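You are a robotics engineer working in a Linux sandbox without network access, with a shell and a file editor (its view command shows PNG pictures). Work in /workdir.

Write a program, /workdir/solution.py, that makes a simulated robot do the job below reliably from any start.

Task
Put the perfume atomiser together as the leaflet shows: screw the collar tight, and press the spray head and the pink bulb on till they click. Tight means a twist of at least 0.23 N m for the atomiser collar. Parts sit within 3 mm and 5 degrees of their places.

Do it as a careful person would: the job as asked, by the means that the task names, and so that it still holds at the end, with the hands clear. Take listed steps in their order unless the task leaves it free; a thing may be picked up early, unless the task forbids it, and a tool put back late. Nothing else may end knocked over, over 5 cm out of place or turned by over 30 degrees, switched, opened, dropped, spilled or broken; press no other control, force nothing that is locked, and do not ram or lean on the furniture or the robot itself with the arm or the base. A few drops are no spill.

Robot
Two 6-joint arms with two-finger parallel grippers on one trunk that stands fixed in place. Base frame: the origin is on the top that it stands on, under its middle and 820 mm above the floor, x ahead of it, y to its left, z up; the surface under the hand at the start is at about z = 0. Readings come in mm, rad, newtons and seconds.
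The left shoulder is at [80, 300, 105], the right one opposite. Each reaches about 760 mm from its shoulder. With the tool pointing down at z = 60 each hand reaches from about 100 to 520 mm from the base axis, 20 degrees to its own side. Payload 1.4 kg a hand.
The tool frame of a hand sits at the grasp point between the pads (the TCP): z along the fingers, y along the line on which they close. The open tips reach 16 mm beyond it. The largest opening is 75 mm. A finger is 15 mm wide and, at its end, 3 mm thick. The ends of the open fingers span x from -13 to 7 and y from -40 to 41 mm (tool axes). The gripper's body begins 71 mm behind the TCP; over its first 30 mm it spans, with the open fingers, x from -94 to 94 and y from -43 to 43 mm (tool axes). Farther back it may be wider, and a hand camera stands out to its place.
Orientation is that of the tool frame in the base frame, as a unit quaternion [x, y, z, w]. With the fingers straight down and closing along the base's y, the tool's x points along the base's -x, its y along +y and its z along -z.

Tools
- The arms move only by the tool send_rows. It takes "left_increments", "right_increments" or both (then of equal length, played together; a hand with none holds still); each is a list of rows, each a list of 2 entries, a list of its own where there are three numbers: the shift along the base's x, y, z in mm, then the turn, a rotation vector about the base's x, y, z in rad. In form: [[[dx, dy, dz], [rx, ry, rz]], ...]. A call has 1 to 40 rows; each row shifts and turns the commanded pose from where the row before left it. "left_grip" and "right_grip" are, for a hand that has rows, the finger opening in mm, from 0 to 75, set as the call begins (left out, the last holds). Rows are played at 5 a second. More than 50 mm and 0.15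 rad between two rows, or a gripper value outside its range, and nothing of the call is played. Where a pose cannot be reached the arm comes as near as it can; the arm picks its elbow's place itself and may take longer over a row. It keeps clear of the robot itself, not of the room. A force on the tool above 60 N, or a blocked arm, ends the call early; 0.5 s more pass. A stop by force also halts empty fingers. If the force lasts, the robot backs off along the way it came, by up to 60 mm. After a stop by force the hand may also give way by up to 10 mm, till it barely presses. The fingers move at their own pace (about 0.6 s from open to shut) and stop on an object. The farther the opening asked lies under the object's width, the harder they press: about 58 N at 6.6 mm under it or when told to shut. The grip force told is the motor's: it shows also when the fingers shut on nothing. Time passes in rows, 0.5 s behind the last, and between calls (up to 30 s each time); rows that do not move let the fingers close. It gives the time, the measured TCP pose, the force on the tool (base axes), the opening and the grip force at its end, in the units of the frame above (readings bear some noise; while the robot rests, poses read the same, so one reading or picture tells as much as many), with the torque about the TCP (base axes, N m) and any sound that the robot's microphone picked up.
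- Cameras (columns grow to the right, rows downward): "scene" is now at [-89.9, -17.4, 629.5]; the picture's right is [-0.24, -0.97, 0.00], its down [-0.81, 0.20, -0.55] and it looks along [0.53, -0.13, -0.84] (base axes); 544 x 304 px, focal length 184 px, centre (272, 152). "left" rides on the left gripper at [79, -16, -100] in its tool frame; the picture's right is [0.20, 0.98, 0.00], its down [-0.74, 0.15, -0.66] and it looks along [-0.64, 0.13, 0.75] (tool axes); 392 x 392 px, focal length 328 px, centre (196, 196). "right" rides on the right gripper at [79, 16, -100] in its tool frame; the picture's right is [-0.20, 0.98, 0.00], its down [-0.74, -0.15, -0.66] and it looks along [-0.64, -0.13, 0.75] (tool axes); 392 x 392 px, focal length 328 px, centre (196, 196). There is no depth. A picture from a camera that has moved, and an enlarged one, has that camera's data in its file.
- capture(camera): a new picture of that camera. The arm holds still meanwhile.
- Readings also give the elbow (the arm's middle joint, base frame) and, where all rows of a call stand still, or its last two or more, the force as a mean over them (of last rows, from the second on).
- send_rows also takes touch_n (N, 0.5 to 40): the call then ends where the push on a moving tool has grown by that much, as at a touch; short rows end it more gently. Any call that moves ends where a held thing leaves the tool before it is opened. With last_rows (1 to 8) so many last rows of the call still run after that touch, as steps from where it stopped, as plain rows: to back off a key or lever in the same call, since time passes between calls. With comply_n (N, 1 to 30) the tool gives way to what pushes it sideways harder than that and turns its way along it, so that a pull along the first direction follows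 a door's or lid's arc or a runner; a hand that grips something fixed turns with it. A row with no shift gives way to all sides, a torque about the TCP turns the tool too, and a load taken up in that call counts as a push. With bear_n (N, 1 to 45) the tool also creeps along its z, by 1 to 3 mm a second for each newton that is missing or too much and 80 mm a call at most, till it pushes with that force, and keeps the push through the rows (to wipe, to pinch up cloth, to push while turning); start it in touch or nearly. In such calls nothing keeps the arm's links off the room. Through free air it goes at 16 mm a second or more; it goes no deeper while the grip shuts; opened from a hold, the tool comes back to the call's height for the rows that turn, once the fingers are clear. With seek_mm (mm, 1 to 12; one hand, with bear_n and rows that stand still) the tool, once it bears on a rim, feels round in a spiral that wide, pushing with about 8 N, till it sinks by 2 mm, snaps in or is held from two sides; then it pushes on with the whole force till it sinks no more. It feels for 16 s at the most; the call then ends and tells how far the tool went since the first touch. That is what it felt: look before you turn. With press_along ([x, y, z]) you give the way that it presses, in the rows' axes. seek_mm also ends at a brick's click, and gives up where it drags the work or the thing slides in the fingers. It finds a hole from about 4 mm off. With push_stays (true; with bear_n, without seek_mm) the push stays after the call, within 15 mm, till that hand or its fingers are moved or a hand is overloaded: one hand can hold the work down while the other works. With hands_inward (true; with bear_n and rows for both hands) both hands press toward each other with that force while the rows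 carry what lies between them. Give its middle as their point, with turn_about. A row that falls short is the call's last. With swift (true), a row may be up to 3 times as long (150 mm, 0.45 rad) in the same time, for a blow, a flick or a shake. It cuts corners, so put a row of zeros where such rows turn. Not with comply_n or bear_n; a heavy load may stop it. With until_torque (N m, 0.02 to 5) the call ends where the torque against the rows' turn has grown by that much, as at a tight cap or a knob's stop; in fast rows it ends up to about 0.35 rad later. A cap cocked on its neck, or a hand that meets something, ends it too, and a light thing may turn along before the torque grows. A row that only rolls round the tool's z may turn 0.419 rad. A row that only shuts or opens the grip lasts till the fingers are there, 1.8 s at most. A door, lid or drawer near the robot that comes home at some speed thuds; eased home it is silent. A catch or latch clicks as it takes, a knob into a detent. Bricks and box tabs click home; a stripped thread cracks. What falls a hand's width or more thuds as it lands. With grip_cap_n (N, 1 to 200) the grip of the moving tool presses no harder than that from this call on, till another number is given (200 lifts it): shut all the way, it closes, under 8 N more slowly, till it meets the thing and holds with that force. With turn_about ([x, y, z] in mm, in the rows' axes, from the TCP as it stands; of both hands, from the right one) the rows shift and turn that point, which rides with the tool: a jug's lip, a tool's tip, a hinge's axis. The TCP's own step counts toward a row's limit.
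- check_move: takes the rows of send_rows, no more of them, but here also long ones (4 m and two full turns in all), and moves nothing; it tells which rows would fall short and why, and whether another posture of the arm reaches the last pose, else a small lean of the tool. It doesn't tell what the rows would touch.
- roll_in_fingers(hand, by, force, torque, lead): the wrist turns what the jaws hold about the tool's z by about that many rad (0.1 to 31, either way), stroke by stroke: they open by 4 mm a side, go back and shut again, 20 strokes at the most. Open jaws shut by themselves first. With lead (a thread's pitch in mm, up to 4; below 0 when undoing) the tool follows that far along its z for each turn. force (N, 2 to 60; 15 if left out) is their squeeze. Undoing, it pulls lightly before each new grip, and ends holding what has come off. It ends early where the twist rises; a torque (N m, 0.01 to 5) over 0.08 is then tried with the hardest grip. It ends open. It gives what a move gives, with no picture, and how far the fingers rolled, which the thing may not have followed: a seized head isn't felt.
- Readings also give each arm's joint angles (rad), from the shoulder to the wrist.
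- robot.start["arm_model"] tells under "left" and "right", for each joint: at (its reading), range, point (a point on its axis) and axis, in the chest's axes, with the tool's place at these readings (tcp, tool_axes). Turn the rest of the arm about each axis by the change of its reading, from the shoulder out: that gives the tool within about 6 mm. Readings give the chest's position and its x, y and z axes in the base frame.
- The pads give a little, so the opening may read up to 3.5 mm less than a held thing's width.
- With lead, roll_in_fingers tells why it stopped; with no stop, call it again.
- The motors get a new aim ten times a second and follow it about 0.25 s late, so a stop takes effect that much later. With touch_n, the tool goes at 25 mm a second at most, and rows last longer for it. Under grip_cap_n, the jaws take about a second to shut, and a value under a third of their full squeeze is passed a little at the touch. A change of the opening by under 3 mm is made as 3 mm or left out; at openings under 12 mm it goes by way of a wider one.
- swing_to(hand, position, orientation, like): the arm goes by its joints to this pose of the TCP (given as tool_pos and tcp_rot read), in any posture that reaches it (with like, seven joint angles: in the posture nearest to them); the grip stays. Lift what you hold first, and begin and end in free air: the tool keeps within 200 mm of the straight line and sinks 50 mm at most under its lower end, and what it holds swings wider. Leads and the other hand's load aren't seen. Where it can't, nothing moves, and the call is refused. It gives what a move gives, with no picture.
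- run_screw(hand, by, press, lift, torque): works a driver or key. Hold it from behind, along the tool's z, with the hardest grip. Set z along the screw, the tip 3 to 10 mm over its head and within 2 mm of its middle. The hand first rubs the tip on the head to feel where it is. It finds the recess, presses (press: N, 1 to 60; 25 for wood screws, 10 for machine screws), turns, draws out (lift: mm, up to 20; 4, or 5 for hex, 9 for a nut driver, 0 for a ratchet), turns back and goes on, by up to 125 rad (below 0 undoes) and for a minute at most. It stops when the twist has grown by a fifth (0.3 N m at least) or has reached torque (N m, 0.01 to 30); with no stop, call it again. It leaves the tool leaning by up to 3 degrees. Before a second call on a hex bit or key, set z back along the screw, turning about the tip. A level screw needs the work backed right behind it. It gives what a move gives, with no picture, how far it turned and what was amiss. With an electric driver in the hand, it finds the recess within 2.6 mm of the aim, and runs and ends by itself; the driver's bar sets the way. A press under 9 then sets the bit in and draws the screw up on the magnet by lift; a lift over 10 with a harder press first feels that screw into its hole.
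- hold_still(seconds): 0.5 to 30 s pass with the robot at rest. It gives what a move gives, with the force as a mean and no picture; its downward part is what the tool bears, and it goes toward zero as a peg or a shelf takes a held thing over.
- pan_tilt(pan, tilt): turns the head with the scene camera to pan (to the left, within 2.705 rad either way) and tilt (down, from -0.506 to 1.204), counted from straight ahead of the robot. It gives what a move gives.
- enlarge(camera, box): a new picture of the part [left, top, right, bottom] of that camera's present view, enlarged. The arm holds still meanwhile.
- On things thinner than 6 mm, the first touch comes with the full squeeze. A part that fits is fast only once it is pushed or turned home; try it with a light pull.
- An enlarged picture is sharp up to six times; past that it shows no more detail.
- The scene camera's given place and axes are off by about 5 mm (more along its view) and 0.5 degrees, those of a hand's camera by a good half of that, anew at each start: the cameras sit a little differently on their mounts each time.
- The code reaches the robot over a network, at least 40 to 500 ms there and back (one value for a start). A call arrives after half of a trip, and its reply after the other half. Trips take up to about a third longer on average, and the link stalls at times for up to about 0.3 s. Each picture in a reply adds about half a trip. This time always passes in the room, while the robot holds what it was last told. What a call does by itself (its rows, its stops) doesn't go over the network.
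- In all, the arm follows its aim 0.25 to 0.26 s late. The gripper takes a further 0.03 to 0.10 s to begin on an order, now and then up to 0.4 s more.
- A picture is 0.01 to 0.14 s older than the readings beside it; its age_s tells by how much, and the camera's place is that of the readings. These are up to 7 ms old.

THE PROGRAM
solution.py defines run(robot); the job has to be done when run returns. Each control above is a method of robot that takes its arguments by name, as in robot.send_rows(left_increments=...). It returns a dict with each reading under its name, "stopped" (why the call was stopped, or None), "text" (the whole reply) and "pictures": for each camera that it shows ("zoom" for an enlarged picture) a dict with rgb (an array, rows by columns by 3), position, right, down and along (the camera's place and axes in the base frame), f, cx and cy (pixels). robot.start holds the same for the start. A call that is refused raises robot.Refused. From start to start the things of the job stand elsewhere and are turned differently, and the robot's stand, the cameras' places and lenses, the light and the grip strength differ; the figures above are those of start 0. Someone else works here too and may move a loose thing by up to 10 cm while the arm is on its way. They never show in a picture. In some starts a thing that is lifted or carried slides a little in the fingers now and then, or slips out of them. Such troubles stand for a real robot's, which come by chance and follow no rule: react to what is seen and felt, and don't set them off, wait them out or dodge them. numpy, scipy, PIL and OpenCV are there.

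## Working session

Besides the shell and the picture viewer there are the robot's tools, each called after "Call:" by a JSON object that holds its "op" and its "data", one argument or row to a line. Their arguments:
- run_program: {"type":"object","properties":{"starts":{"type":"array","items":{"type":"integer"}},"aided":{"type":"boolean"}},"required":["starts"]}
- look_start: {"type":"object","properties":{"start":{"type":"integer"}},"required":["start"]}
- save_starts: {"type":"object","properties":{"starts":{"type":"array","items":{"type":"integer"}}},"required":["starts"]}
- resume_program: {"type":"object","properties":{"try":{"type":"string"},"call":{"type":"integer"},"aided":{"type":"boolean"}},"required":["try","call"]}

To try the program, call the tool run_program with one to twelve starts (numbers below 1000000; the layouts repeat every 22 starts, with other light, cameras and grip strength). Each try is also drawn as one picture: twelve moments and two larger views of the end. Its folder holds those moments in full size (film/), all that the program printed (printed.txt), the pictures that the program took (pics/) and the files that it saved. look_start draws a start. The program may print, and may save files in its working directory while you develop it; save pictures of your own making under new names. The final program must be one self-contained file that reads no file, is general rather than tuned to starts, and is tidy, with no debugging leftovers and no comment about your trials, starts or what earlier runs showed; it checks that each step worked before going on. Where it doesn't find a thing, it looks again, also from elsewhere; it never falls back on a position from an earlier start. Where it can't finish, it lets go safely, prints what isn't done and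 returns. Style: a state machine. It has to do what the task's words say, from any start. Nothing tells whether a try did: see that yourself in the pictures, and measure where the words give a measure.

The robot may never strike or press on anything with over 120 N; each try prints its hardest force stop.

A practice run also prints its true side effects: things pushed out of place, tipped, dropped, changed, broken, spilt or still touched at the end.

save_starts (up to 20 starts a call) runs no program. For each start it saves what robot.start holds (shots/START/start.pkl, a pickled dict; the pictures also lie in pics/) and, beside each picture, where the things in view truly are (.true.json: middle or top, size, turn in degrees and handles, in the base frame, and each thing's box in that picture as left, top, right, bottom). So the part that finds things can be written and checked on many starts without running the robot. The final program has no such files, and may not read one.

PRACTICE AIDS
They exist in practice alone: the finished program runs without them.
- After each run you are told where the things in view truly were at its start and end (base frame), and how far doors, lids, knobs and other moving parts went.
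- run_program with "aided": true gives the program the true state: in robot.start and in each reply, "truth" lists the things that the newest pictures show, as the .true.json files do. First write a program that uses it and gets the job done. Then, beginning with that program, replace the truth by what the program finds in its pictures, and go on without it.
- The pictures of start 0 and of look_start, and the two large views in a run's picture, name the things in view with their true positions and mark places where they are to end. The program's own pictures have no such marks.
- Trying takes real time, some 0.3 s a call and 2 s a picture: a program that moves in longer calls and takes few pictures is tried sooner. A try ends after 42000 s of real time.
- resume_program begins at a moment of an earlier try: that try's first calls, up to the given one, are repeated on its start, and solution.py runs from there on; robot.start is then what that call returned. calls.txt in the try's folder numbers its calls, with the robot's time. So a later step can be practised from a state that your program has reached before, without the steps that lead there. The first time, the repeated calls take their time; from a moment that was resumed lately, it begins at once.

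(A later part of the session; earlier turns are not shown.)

```bash
cd /workdir && cat src/g_room.py src/h_survey.py src/i_search.py src/log.py devlib.py build.py sy off.py show.py
```

```text
# ------------------------------------------------------------ room and paths

FINGER_BALLS = np.array([
    (x, thick / 2, z, thick / 2)
    for z, back, front, thick in ((14.5, -4, 3, 3), (8, -7, 3, 4.5), (0, -11, 3, 6), (-12, -19, 2, 9),
                                  (-24, -28, 1, 13), (-36, -38, 0, 17), (-48, -50, -2, 21), (-60, -72, -3, 24))
    for x in np.linspace(back, front, int((front - back) / max(0.7 * thick, 5)) + 2)])
BODY_BALLS = np.array(
    [(x, y, -80, 12) for x in np.linspace(-83, -1, 6) for y in np.linspace(-33, 33, 5)]
    + [(-44, 0, -110, 34), (-44, 0, -135, 34), (-44, 0, -166, 46), (-44, 0, -230, 60), (88, 18, -110, 17)]
    + [(x, 3 + x / 6, -120 + x / 9, 7) for x in range(-10, 75, 10)])


def hand_balls(arm, p, R, opening):
    """Centres and radii of balls that fill the gripper, its camera and what it holds."""
    finger = FINGER_BALLS + [0, opening / 2, 0, 0]
    balls = np.vstack([finger, finger * [1, -1, 1, 1], BODY_BALLS * [1, np.sign(arm.camera_place[1]), 1, 1]])
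    if arm.held:
        balls = np.vstack([balls, np.pad(arm.held.bounds(), ((0, 0), (0, 1)))])
    return p + balls[:, :3] @ R.T, balls[:, 3]


class Room:
    """What a hand has to keep clear of: upright posts on the board, the clutter round it, and the robot."""

    CLUTTER_TOP = 120.0
    ROBOT = np.array([(*SHOULDERS["right"][:2], 88, 260), (*SHOULDERS["left"][:2], 88, 260), (0, 0, 80, 700)])

    def __init__(self, arms):
        self.arms = arms
        self.board = None
        self.posts = {"robot": self.ROBOT}

    def gaps(self, points, without=()):
        """Distance of each point to the nearest post or to the clutter."""
        gap = points[:, 2] - self.CLUTTER_TOP
        if self.board:
            u, v, _ = self.board.local(points).T * self.board.scale
            half = BOARD_HALF * self.board.scale
            gap = np.maximum(gap, np.minimum(half[1] + 42 - v, half[0] + 100 - np.abs(u)))
        posts = [posts for name, posts in self.posts.items() if name not in without]
        if posts:
            posts = np.vstack(posts)
            beside, above = cdist(points[:, :2], posts[:, :2]) - posts[:, 2], points[:, 2:] - posts[:, 3]
            gap = np.minimum(gap, np.maximum(beside, above).min(1))
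        return gap

    def clearance(self, arm, p, R, opening, without=()):
        """How near a hand at this pose, with what it holds, comes to anything but what is named."""
        centres, radii = hand_balls(arm, p, R, opening)
        gaps = self.gaps(centres, without)
        for other in self.arms:
            if other is not arm and "hands" not in without and norm(other.pose[0] - p) < 400:
                there, sizes = hand_balls(other, *other.pose, other.opening)
                gaps = np.minimum(gaps, (cdist(centres, there) - sizes).min(1) - 15)
        return (gaps - radii).min()

    def ease(self, arm, poses, opening, without=()):
        """How freely a hand can take poses, from 12 (with room to spare) to below 0 (not at all)."""
        ease = min(12.0, *[120 * (joint_margin(arm.joints_for(*pose)) - 0.035) for pose in poses])
        return ease if ease < 0 else min(ease, *[self.clearance(arm, *pose, opening, without) for pose in poses])


def travel(arm, room, p, R):
    """Goes up, across above everything, and down to a pose."""
    p0, R0 = arm.aimed_pose
    goal = arm.joints_for(p, R)
    if joint_margin(goal) < 0:
        raise Trouble("a pose is out of reach")

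    def column(q, foot, frame, level):
        heights = np.linspace(foot[2], level, max(0, int(np.ceil((level - foot[2]) / 20))) + 1)[1:]
        return [q] + [arm.joints_near(np.r_[foot[:2], z], frame) for z in heights]

    tallest = max([posts[:, 3].max() for name, posts in room.posts.items() if name != "robot"], default=0)
    for level in np.arange(tallest + 28, 300, 10.0):
        rise, sink = column(arm.aim, p0, R0, level), column(goal, p, R, level)[::-1]
        if np.isnan(rise + sink).any():
            break
        across = arm.arc(rise[-1], sink[0], 0.5)
        if all(room.clearance(arm, *arm.pose_at(q), arm.opening, ["robot"]) > 9 for q in across):
            stops = rise + sink
            return arm.run([q for a, b in zip(stops, stops[1:]) for q in arm.arc(a, b)])
    raise Trouble("no free way for the hand")


def viewpoints(arm, room, target, bearing, nearest=140, least_tilt=0.0):
    """Free poses of the TCP from which the camera sees a point, the nearest and best turned first."""
    place, axes = arm.camera_in_tool()
    poses = []
    for turn in (0, 0.25, -0.25, 0.5, -0.5, 0.9, -0.9):
        for tilt in least_tilt + np.array([0.0, 0.15, 0.3, 0.45]):
            R = rot(-rot_z(arm.outward(target))[:, 1] * tilt) @ tool_frame(bearing + turn)
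            for distance in range(nearest, nearest + 180, 20):
                for row in (0.0, -0.17, -0.33):
                    p = target - R @ (place + distance * axes @ [0, np.sin(row), np.cos(row)])
                    poses.append((distance + 110 * abs(turn) + 30 * tilt + 40 * row, p, R))
    for _, p, R in sorted(poses, key=lambda pose: pose[0]):
        if joint_margin(arm.joints_for(p, R)) > 0.04 and room.clearance(arm, p, R, arm.opening) > 10:
            yield p, R


# ------------------------------------------------------------------ survey

SURVEY = np.array([[-0.4, -0.25, 1.75, 1.45, 1.3, 1.8], [-0.05, -0.65, 1.7, 1.4, 1.3, 1.85],
                   [0.4, -0.55, 1.65, 1.45, 1.0, 1.8], [0.4, -0.45, 1.65, 1.35, 1.05, 1.65],
                   [0.35, -0.4, 1.85, 1.35, 0.8, 1.85], [-0.3, -0.2, 1.55, 1.45, 1.5, 1.85]])
POSTURE_LOW = np.array([-0.9, -0.7, 1.2, 0.7, 1.15, -1.7])
POSTURE_HIGH = np.array([1.3, 0.5, 2.3, 1.5, 2.0, 1.7])


def free_postures(arm, room, count=4000):
    """Joint angles, spread over the work space, at which the hand is clear of everything."""
    postures = np.random.default_rng(0).uniform(POSTURE_LOW, POSTURE_HIGH, (count, 6))
    poses = [arm.pose_at(q) for q in postures]
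    return [(q, pose) for q, pose in zip(postures, poses)
            if 150 < pose[0][2] < 240 and room.clearance(arm, *pose, 75.0) > 18]


def in_clear_view(arm, points, pose):
    """Which points show in the part of the picture that the fingers leave free."""
    u, v = (arm.pixel_of(points, pose) / arm.picture_size).T
    return (np.abs(u - 0.5) < 0.46) & (v > 0.04) & (v < 0.56)


def border_postures(arm, board, candidates, count):
    """Postures as unlike each other as can be that show a corner of the mat, every corner in turn."""
    corners = board.corners()
    showing = []
    for i, corner in enumerate(corners):
        arms = corner + 70 * unit(corners[[i - 1, (i + 1) % 4]] - corner)
        showing.append([q for q, pose in candidates if in_clear_view(arm, np.vstack([corner, arms]), pose).all()])
    chosen = []
    for postures in [np.array(found) for found in showing if found] * count:
        taken = np.array(chosen + list(SURVEY[:3]))
        chosen.append(postures[norm((postures[:, None] - taken) * [0.5, 1, 1, 2, 2, 1]).min(1).argmax()])
    return sorted(chosen[:count], key=lambda q: -q[5])


# ------------------------------------------------------------------ search

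FOOT_RADIUS = {"flacon": 26.0, "collar": 16.0, "ring": 9.0}
SEARCH_HALF = BOARD_HALF + [110, 105]


def beyond_edge(board, p):
    """How far a point lies outside the board, in kit units, and the direction that leads off it."""
    local = board.local(p)[:2]
    axis = (np.abs(local) - BOARD_HALF).argmax()
    return abs(local[axis]) - BOARD_HALF[axis], rot_z(board.yaw)[:, axis] * np.sign(local[axis])


def at_rest(board, p, radius):
    """The pose of a round foot at a place: flat on the board or the table, or tipped over the board's edge."""
    out, away = beyond_edge(board, p)
    if out <= 0 or out >= radius:
        return np.r_[p[:2], board.middle[2] - (out > 0) * BOARD_THICK * board.scale], np.eye(3)
    tilt = np.arcsin(min(0.6, BOARD_THICK / (radius + out)))
    return np.r_[p[:2], board.middle[2] - out * np.tan(tilt) * board.scale], rot(np.cross(UP, away) * tilt)


def standing_poses(board, radius, step):
    """Poses with shifts about them that cover all the ways a thing may stand on or near the board."""
    axes = rot_z(board.yaw).T[:2] * board.scale
    span = np.arange(-20, 20, step)
    tile = np.array([[a, b] for a in span for b in span])
    for u in np.arange(20 - SEARCH_HALF[0], SEARCH_HALF[0], 40):
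        for v in np.arange(20 - SEARCH_HALF[1], SEARCH_HALF[1], 40):
            out = (np.abs(tile + [u, v]) - BOARD_HALF).max(1)
            for level, there in ((0.0, out < 2), (-BOARD_THICK, out > radius - 2)):
                if there.any():
                    yield board.point(u, v, level), np.eye(3), tile[there] @ axes
    for axis, sign in ((0, 1), (0, -1), (1, 1), (1, -1)):
        strip = tile[np.abs(tile[:, axis]) < radius / 3] @ axes
        for along in np.arange(20 - BOARD_HALF[1 - axis], BOARD_HALF[1 - axis], 38):
            for out in (0.25 * radius, 0.75 * radius):
                local = np.roll([sign * (BOARD_HALF[axis] + out), along], axis)
                yield *at_rest(board, board.point(*local), radius), strip


def likely_places(shape, scale, poses, shots, step, others=(), count=3):
    """The poses of a shape that match the pictures best, well apart from each other."""
    found = []
    for p, R, shifts in poses:
        thing = Thing(shape, scale, p, R)
        middle = thing.bounds().mean(0)
        showing = [shot for shot in shots if (np.abs(shot.project(middle) / shot.size - 0.5) < 0.5).all()]
        scores = shift_scores(thing, showing, shifts, step, others, 60)
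        found.append((scores.max(), thing.posed(p + shifts[scores.argmax()])))
    best = []
    for score, thing in sorted(found, key=lambda entry: -entry[0]):
        if len(best) < count and all(norm(thing.p - other.p) > 20 for other in best):
            say('   candidate', thing.p, thing.axis, score)  #D
            thing.score = score  #D
            best.append(thing)
    return best


def label_scores(flacon, shots):
    """For each facet of the flacon, how much it looks like the label; NaN if no picture faces it."""
    y, z = np.meshgrid(np.arange(-12, 12.1, 0.25), np.arange(18, 38.1, 0.25))
    scores = np.full(8, np.nan)
    for shot in shots:
        for k in range(8):
            turn = rot_z(k * np.pi / 4)
            points = flacon.to_room(np.stack([29.6 + 0 * y, y, z], -1) @ turn.T)
            if (flacon.R @ turn)[:, 0] @ unit((shot.place - points[40, 48]) * [1, 1, 0]) > 0.6:
                patch = sample(np.log(shot.rgb.sum(2) + 60), shot.project(points))
                strokes = np.clip(blur(patch, 4) - blur(patch, 1), 0, None)[:, 12:-12].mean(1)
                score = strokes[30:47].mean() - max(strokes[18:27].mean(), strokes[52:61].mean())
                scores[k] = np.fmax(scores[k], 100 * score)
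    return scores


import pickle, traceback
np.set_printoptions(precision=2, suppress=True, linewidth=170)
class Rec:
    def __init__(s, robot):
        s._r = robot; s.start = robot.start; s.Refused = robot.Refused; s.log = [('start', {}, robot.start)]
    def __getattr__(s, name):
        f = getattr(s._r, name)
        def g(**k):
            r = f(**k); s.log.append((name, k, r)); return r
        return g
LOG = []; KEEP = {}; REC = []
def say(*a):
    LOG.append('[%d] ' % (len(REC[0].log) - 1) + ' '.join(('%.2f' % x if isinstance(x, (float, np.floating)) else str(x)) for x in a))
TAG = ['']
_shoot = Arm.shoot
def _logged(arm, *a, **k):
    s = _shoot(arm, *a, **k); s.call = len(REC[0].log) - 1
    KEEP.setdefault('shots', {})[s.call] = dict(side=arm.side.copy(), tag=TAG[0], cal=(arm.offsets, arm.mount_shift, arm.mount_turn), shoulder=arm.shoulder)
    return s
Arm.shoot = _logged
def truth_now():
    T = {}
    for e in REC[0].log:
        for t in e[2].get('truth', None) or []: T[t['name']] = t
    return T
def run(robot):
    rec = Rec(robot); REC.append(rec)
    try: dev(rec)
    except BaseException:
        say(traceback.format_exc()); print(traceback.format_exc()[-600:])
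    pickle.dump((rec.log, KEEP), open('log.pkl', 'wb'))
    open('say.txt', 'w').write('\n'.join(LOG) + '\n')
def rep(a, what):
    say(what, 'tcp', a.pose[0], 'off', a.pose[0] - a.aimed_pose[0], 'F', a.force, 'T', a.torque, 'open', a.opening)
def tell(*names):
    for e in REC[0].log[::-1][:3]:
        if e[2].get('truth'):
            T = {t['name']: t for t in e[2]['truth']}
            say('   truth', *['%s %s y%d t%d z%s;' % (n, [int(x) for x in t['centre'][:2]], t['yaw'], t['tilt'], [int(x) for x in t['foot_top_z']]) for n in dict.fromkeys(names) for k, t in T.items() if k == TRUE[n]])
            return
TRUE = dict(flacon='cut glass flacon', tube='dip tube', ring='sealing ring', collar='atomiser collar', head='spray head', bulb='atomiser bulb', board='atomiser parts board')
class Pk(pickle.Pickler):
    def persistent_id(s, o):
        if o is REC[0]: return 'robot'
        if isinstance(o, type) and globals().get(o.__name__) is o and o.__name__ in ('Job', 'Arm', 'Room', 'Board', 'Thing', 'Lathe', 'Scene', 'Grip'): return o.__name__
        if isinstance(o, dict) and 'pictures' in o: return 'reply'
class Up(pickle.Unpickler):
    def persistent_load(s, n): return REC[0] if n == 'robot' else REC[0].start if n == 'reply' else globals()[n]
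import io, time as _time
T0 = _time.time()
def dev_state(job, state):
    n = len(REC[0].log) - 1
    say('STATE', state, job.parts[:1], 'call', n + BASE[0], 't %.0f' % job.right.reply['t'], 'real %.0f' % (_time.time() - T0), 'cpu %.0f' % _time.process_time())
    b = io.BytesIO(); Pk(b).dump((job, state)); KEEP.setdefault('cp', {})[n + BASE[0]] = b.getvalue()
    if STOP and (state, job.parts[0] if job.parts else '') == STOP: raise KeyboardInterrupt
BASE = [0]
def dev_start(make, state):
    if not RESUME: return make(), state
    BASE[0] = RESUME[1]
    job, state = Up(io.BytesIO(pickle.load(open('/workdir/runs/%s/log.pkl' % RESUME[0], 'rb'))[1]['cp'][RESUME[1]])).load()
    for k, v in dict(DEFAULTS).items(): job.__dict__.setdefault(k, v)
    job.troubles.clear()
    return job, state
DEFAULTS = {}
def dev(robot): real_run(robot)
"""build.py [final] | [RUN CALL] [stop=state,part]"""
import sys,glob,re
src=''.join(open(f).read() for f in sorted(glob.glob('src/[a-k]_*.py')))
open('lib.py','w').write(src+'\ndef say(*a): pass\ndef tell(*a): pass\ndef rep(*a): pass\nKEEP={}\nTAG=[""]\n')
A=sys.argv[1:]
if A[:1]==['final']:
    out=''.join(l for l in src.splitlines(True) if not l.rstrip().endswith('#D'))
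else:
    stop=[tuple(a[5:].split(',')) for a in A if a.startswith('stop=')]; extra=[a for a in A if a.endswith('.py')]; A=[a for a in A if not a.startswith('stop=') and not a.endswith('.py')]
    src=src.replace('def run(robot):','def real_run(robot):').replace('job, state = Job(robot), "survey"','job, state = (lambda: Job(robot)), "survey"')
    out=src+open('src/log.py').read()+open('devlib.py').read()+'RESUME=%r\nSTOP=%r\n'%((A[0],int(A[1])) if A else None, stop[0] if stop else None)+''.join(open(e).read() for e in extra)
open('solution.py','w').write(out)
compile(out,'solution.py','exec')
#!/bin/bash
d=${1:-$(ls -d runs/* | tail -1)}; [ -d "$d" ] || d=runs/$d
grep -v settle $d/say.txt | sed 's/truth //; s/atomiser //; s/cut glass //; s/  */ /g; s/\.0\([],]\)/\1/g; s/\.00 / /g; s/ {}$//' | cut -c1-${W:-220}
import pickle,numpy as np,lib,glob
from lib import *
np.set_printoptions(precision=2, suppress=True, linewidth=170)
class Fake:
    def __init__(s,start): s.start=start
def folder(run):
    return sorted(glob.glob('runs/%s*'%run))[-1] if not glob.glob('runs/%s'%run) else 'runs/%s'%run
def load(run):
    run=folder(run); L,keep=pickle.load(open(run+'/log.pkl','rb'))
    start=L[0][2]
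    if 'right' not in start['pictures'] or 'left' not in start['pictures']:
        for r in sorted(glob.glob('runs/*_start'+run.split('start')[1])):
            try: start=pickle.load(open(r+'/log.pkl','rb'))[0][0][2]; start['pictures']['left']; start['pictures']['right']; break
            except Exception: continue
    arms={n:Arm(Fake(start),n) for n in SHOULDERS}; shots=[]; truth={}
    for t in start.get('truth',[]) or []: truth[t['name']]=t
    for i,e in enumerate(L):
        r=e[2]
        if 'right_tool_pos' in r:
            for a in arms.values(): a.read(r)
        if e[0] in('capture','enlarge') and e[1].get('camera') in arms:
            info=keep.get('shots',{}).get(i); arm=arms[e[1]['camera']]
            if info:
                arm.side=info['side']; arm.read(arm.reply); arm.offsets,arm.mount_shift,arm.mount_turn=info['cal']; arm.shoulder=info.get('shoulder',arm.shoulder)
            s=Shot(arm,r['pictures'][arm.name if e[0]=='capture' else 'zoom']); s.call=i; s.tag=info['tag'] if info else ''; s.arm=arm; s.kind=e[0]; s.truth={t['name']:t for t in r.get('truth',[]) or []}; shots.append(s)
        for t in r.get('truth',[]) or []: truth[t['name']]=t
    return arms['right'],shots,truth,L,keep
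from off import *
from mont import mont
import sys
def bgr(s): return np.clip(s.rgb,0,255).astype(np.uint8)[...,::-1].copy()
if __name__=='__main__':
    arm,shots,truth,L,keep=load(sys.argv[1])
    sel=[s for s in shots if any(s.tag.startswith(t) for t in sys.argv[2].split(','))]
    mont([cv2.rotate(bgr(s),cv2.ROTATE_180) for s in sel],'v/a.png',int(sys.argv[3]),float(sys.argv[4]),['%d %s'%(s.call,s.tag) for s in sel])
```

```bash
cd /workdir && ls runs | tail -4; W=200 ./sy 033_start2 | sed -n '/STATE seat \[.collar/,$p' | head -75
```

```text
031_start1
032_start1
033_start2
033_start3
[157] STATE seat ['collar'] call 157 t 341 real 394 cpu 29
[158] down tcp [307.62 -76.01 98.96] off [-0.32 0.03 1.52] F [2.6 1.7 1.4] T [-0.01 0.05 0.05] open 31.40
[158] STATE screw ['collar'] call 158 t 343 real 398 cpu 29
[159] held collar [ 0.18 -0.27 20.73] [-0.06 -0.06 0.17] axis [-1.13 -0.3 ] [ 0.45 -0.13] 0.92
[161] stroke tcp [308.51 -77.93 94.75] off [ 0.3 -2.47 -2.68] F [1.8 0.6 9. ] T [0.23 0.15 0.05] open 31.40
[165] see flacon [307.13 -77.12 -0.98] [-0.25 -1.51 0.1 ] yaw 12.7 0.52
[165] seat collar 5.39 0.97
[165] STROKE 0 height 73.39 turned 0.02 push 10.00
[165] collar [303, -76] y-71 t0 z[78, 98]; flacon [303, -76] y148 t0 z[2, 83];
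[165] STATE screw ['collar'] call 165 t 361 real 436 cpu 30
[169] gripped tcp [308.97 -77.48 95.65] off [ 1.07 -0.15 -0.08] F [-1.1 -1.4 2.2] T [-0.02 0.17 0.02] open 31.70
[170] held collar [-2.18 0.08 21.3 ] [-1.11 -0.45 0.94] axis [ 1.02 -0.3 ] [ 0.03 -0.11] 0.92
[172] stroke tcp [305.11 -76.43 94.71] off [ 0.14 -2.11 -1.03] F [ 3.1 2.2 11.4] T [0.03 0.23 0.09] open 31.70
[176] see flacon [306.31 -76.57 -1.5 ] [-0.81 0.54 -0.52] yaw 11.2 0.68
[176] seat collar 4.74 0.95
[176] STROKE 1 height 72.74 turned 0.03 push 10.00
[176] collar [302, -77] y87 t0 z[77, 96]; flacon [302, -77] y147 t0 z[2, 83];
[176] STATE screw ['collar'] call 176 t 385 real 477 cpu 30
[181] gripped tcp [307.5 -77.13 93.39] off [ 0.39 -0.3 -1.15] F [ 2. -0.5 2.8] T [0.07 0.03 0.05] open 31.40
[182] held collar [-1.4 -0.27 20.12] [-0.75 -0.08 0.84] axis [1.34 0.69] [ 0.14 -0.14] 0.89
[184] stroke tcp [305.7 -77.65 91.89] off [ 0.03 -3.21 -2.65] F [2.6 1.6 8.8] T [0.27 0.1 0.04] open 31.40
[188] see flacon [305.24 -77.98 -2.11] [-1.07 -1.41 -0.61] yaw 6.5 0.71
[188] seat collar 4.21 0.96
[188] STROKE 2 height 72.21 turned 0.08 push 10.00
[188] collar [301, -78] y-116 t0 z[76, 95]; flacon [301, -78] y142 t0 z[2, 83];
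[188] STATE screw ['collar'] call 188 t 411 real 516 cpu 31
[191] gripped tcp [305.58 -78.34 91.2 ] off [-0.47 -0.07 -2.19] F [-0.1 -1.9 0.3] T [0.02 0.07 0.05] open 31.70
[192] held collar [-0.21 -0.09 18.96] [-0.41 0.35 0.72] axis [1.21 0.39] [ 0.11 -0.08] 0.88
[194] stroke tcp [305.96 -79.51 89.83] off [ 0.06 -1.67 -3.55] F [2.7 0.9 9. ] T [0.24 0.12 0.06] open 31.70
[198] see flacon [304.57 -78.13 -2.66] [-0.67 -0.14 -0.55] yaw 4.7 0.66
[198] seat collar 3.71 0.89
[198] STROKE 3 height 71.71 turned 0.03 push 10.00
[198] collar [301, -79] y42 t0 z[74, 94]; flacon [301, -79] y140 t0 z[2, 83];
[198] STATE screw ['collar'] call 198 t 433 real 553 cpu 31
[202] gripped tcp [305.07 -78.65 93.5 ] off [-0.33 -0.21 1.19] F [ 0.2 -0.7 1.9] T [-0.08 0.13 0.05] open 31.40
[203] held collar [-0.57 0.02 22.7 ] [-0.51 0.31 1.08] axis [ 1.44 -0.33] [0. 0.15] 0.87
[205] stroke tcp [304.38 -80.49 92.13] off [-0.26 -2.85 -0.17] F [ 2.1 1.1 11.5] T [0.07 0.26 0.06] open 31.40
[209] see flacon [303.29 -78.12 -3.29] [-1.28 0. -0.63] yaw 1.6 0.55
[209] seat collar 3.13 0.95
[209] STROKE 4 height 71.13 turned 0.05 push 10.00
[209] collar [300, -79] y-160 t0 z[73, 93]; flacon [300, -79] y139 t0 z[2, 83];
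[209] STATE screw ['collar'] call 209 t 457 real 594 cpu 32
[214] gripped tcp [304.08 -78.45 89.89] off [-0.08 0.02 -1.19] F [ 0.7 -1.3 2.6] T [0.11 0.1 0.08] open 31.70
[215] held collar [ 0.06 0.02 20.21] [0.09 0.06 0.96] axis [ 1. -0.39] [-0.02 -0.31] 0.85
[217] stroke tcp [296.03 -76.89 88.83] off [-8.19 1.69 -2.25] F [0.2 3.4 8.7] T [ 0.13 -0.21 0.12] open 31.70
[221] see flacon [292.53 -73.38 -3.8 ] [-10.76 4.74 -0.51] yaw 4.8 0.66
[221] seat collar 2.88 0.95
[221] STROKE 5 height 70.88 turned 0.06 push 10.00
[221] collar [289, -74] y-1 t0 z[73, 92]; flacon [289, -74] y48 t0 z[2, 83];
[221] STATE screw ['collar'] call 221 t 484 real 648 cpu 32
[224] gripped tcp [292.81 -73.77 91.12] off [-0.56 0.04 0.82] F [ 0.4 -1.8 0.9] T [0.13 0.02 0.06] open 31.40
[225] held collar [ 0.38 -0.35 21.7 ] [ 0.01 -0.05 0.44] axis [ 0.96 -0.03] [-0.08 -0.01] 0.87
[227] stroke tcp [285.63 -73.22 90.5 ] off [-8.75 0.65 0.2 ] F [-0.7 2. 10.2] T [ 0.16 -0.23 0.14] open 31.40
[231] see flacon [281.35 -69.94 -4.05] [-11.18 3.44 -0.25] yaw -12.2 0.70
[231] seat collar 2.75 0.93
[231] STROKE 6 height 70.75 turned 0.30 push 10.00
[231] collar [278, -71] y159 t0 z[73, 92]; flacon [278, -71] y-146 t0 z[2, 83];
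[231] STATE screw ['collar'] call 231 t 506 real 703 cpu 33
[234] gripped tcp [282.72 -70.22 89.67] off [ 0.51 0.08 -0.25] F [ 0.8 -0.2 1.4] T [0.07 0.02 0.06] open 31.40
[235] held collar [-0.35 0.01 20.12] [ 0.19 -0.36 -0.06] axis [ 1.25 -0.31] [ 0.04 -0.16] 0.83
[237] stroke tcp [261.84 -66.84 89.02] off [-19.87 2.99 -0.9 ] F [-3.7 2.9 13.3] T [ 0.35 -0.12 0.17] open 31.40
[241] see flacon [282.71 -73.76 -4.01] [ 1.36 -3.82 0.04] yaw -31.4 0.09
[241] TROUBLE screw ['collar'] Missing('the flacon is not where it was expected') 
[243] STATE search ['collar'] call 243 t 532 real 770 cpu 33
[255] board again [ 0.13 -0.43 0. ] -0 0.70
[255] candidate [ 267.49 -102.02 -0.68] [0. 0. 1.] 0.48
[255] candidate [ 538.28 -459.31 -9. ] [0. 0. 1.] 0.15
[255] candidate [ 503.28 -437.45 -9. ] [0. 0. 1.] 0.14
[259] inspect flacon [ 267.54 -100.52 -1.77] [ 0.05 1.5 -1.09] [ 0. -0. 1.] 0.58
[259] STATE screw ['collar'] call 259 t 592 real 851 cpu 49
[263] gripped tcp [ 267.84 -101.04 92.07] off [ 0.27 -0.49 -0.14] F [ 0.6 -2. 1.7] T [-0.02 0.17 0.04] open 32.00
[264] held collar [-1.45 -0.22 22.26] [-0.96 0.04 1.96] axis [0.78 0.11] [0.79 0.05] 0.85
[266] stroke tcp [258.37 -94.85 91.24] off [-7.54 3.35 -0.96] F [-1.3 3.3 12.5] T [ 0.13 -0.18 0.18] open 32.00
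[270] see flacon [ 266.11 -100.54 -1.89] [-1.43 -0.01 -0.12] yaw 5.7 0.18
[270] TROUBLE screw ['collar'] Missing('the flacon is not where it was expected') 
```

```bash
cd /workdir && cat src/d_board.py | sed -n 1,60p; cat mont.py
```

```text
# ------------------------------------------------------ board and calibration

MAT_HALF = np.array([184.6, 88.85])
BOARD_HALF, BOARD_THICK = np.array([190.0, 95.0]), 8.0


def mat_gain(shots):
    """Colour gains that give the board's blue mat its nominal colour."""
    pixels = np.vstack([blur(s.rgb, 2)[::3, ::3][s.hand_mask()[::3, ::3] == 0] for s in shots]) + 3
    red, green, blue = pixels.T
    pixels = pixels[(red < 150) & (green > 45) & (blue > 0.8 * green) & (green > 0.85 * red)]
    if len(pixels) < 500:
        raise Trouble("the parts board is not in view")
    cold = np.log(pixels[:, 1] * pixels[:, 2] / pixels[:, 0] ** 2)
    return (MAT_COLOUR / np.median(pixels[cold > np.percentile(cold, 70) - 0.2], 0)).astype(np.float32)


def mat_mask(shot, gain):
    """The pixels that have the mat's colour."""
    if "mat" not in shot.cache:
        red, green, blue = cv2.split(blur(shot.rgb * gain, 0.9) + 3)
        mask = (blue > 1.22 * red) & (blue > 0.95 * green) & (green > 1.08 * red) & (green < 215)
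        shot.cache["mat"] = cv2.morphologyEx(mask.astype(np.uint8), cv2.MORPH_OPEN, np.ones((3, 3)))
    return shot.cache["mat"]


def mat_borders(shot, gain):
    """Straight stretches of the mat's border as pairs of pixels, the mat lying to their left in the room."""
    mask = mat_mask(shot, gain) & (1 - shot.hand_mask())
    contours = cv2.findContours(mask, cv2.RETR_EXTERNAL, cv2.CHAIN_APPROX_NONE)[0]
    largest = max([cv2.contourArea(c) for c in contours], default=0)
    if largest < 3000:
        return []
    whole = np.vstack([c[:, 0] for c in contours if cv2.contourArea(c) > 0.15 * largest]) + 0.5
    soft = blur(mask.astype(np.float32), 2.5)
    normals = -unit(sample(cv2.merge([cv2.Sobel(soft, -1, 1, 0), cv2.Sobel(soft, -1, 0, 1)]), whole))
    image = blur(shot.rgb * gain, 0.8)
    beyond = sample(image, whole + 3.5 * normals)
    keep = ((beyond[:, 0] > 1.4 * beyond[:, 2]) & (sample(shot.hand_mask(), whole + 3.5 * normals) == 0)
            & (whole.min(1) > 4) & ((shot.size - whole).min(1) > 4))
    points, normals = whole[keep], normals[keep]
    steps = np.arange(-3, 4.6, 0.25)
    warmth = sample(image[..., 0] - image[..., 2], points[:, None] + steps[:, None] * normals[:, None])
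    rise = np.clip(np.diff(warmth, axis=1), 0, None) ** 3
    points = points + normals * (rise @ (steps[1:] - 0.125) / (rise.sum(1) + 1e-9))[:, None]
    borders = []
    while len(points) > 30:
        best = np.zeros(len(points), bool)
        for i in range(0, len(points), 6):
            middle, normal = points[i], normals[i]
            for band in (2.5, 1.5, 0.8):
                on = (np.abs((points - middle) @ normal) < band) & (normals @ normal > 0.9)
                if on.sum() < 10:
                    break
                middle = points[on].mean(0)
                across = np.linalg.svd(points[on] - middle, full_matrices=False)[2][1]
                normal = across * np.sign(across @ normal)
            if on.sum() > best.sum():
import sys,cv2,numpy as np
def mont(files,out,cols,scale=1.0,labels=None):
    ims=[]
    for k,f in enumerate(files):
        im=cv2.imread(f) if isinstance(f,str) else f.copy()
        if scale!=1: im=cv2.resize(im,None,fx=scale,fy=scale,interpolation=cv2.INTER_CUBIC if scale>1 else cv2.INTER_AREA)
        l=labels[k] if labels else (f[-30:] if isinstance(f,str) else str(k))
        cv2.putText(im,l,(3,14),0,0.45,(0,0,0),3);cv2.putText(im,l,(3,14),0,0.45,(0,255,255),1)
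        ims.append(im)
    h=max(i.shape[0] for i in ims);w=max(i.shape[1] for i in ims)
    rows=(len(ims)+cols-1)//cols
    M=np.zeros((rows*h,cols*w,3),np.uint8)
    for k,im in enumerate(ims):
        r,c=divmod(k,cols);M[r*h:r*h+im.shape[0],c*w:c*w+im.shape[1]]=im
    cv2.imwrite(out,M)
if __name__=='__main__':
    mont(sys.argv[4:],sys.argv[1],int(sys.argv[2]),float(sys.argv[3]))
```

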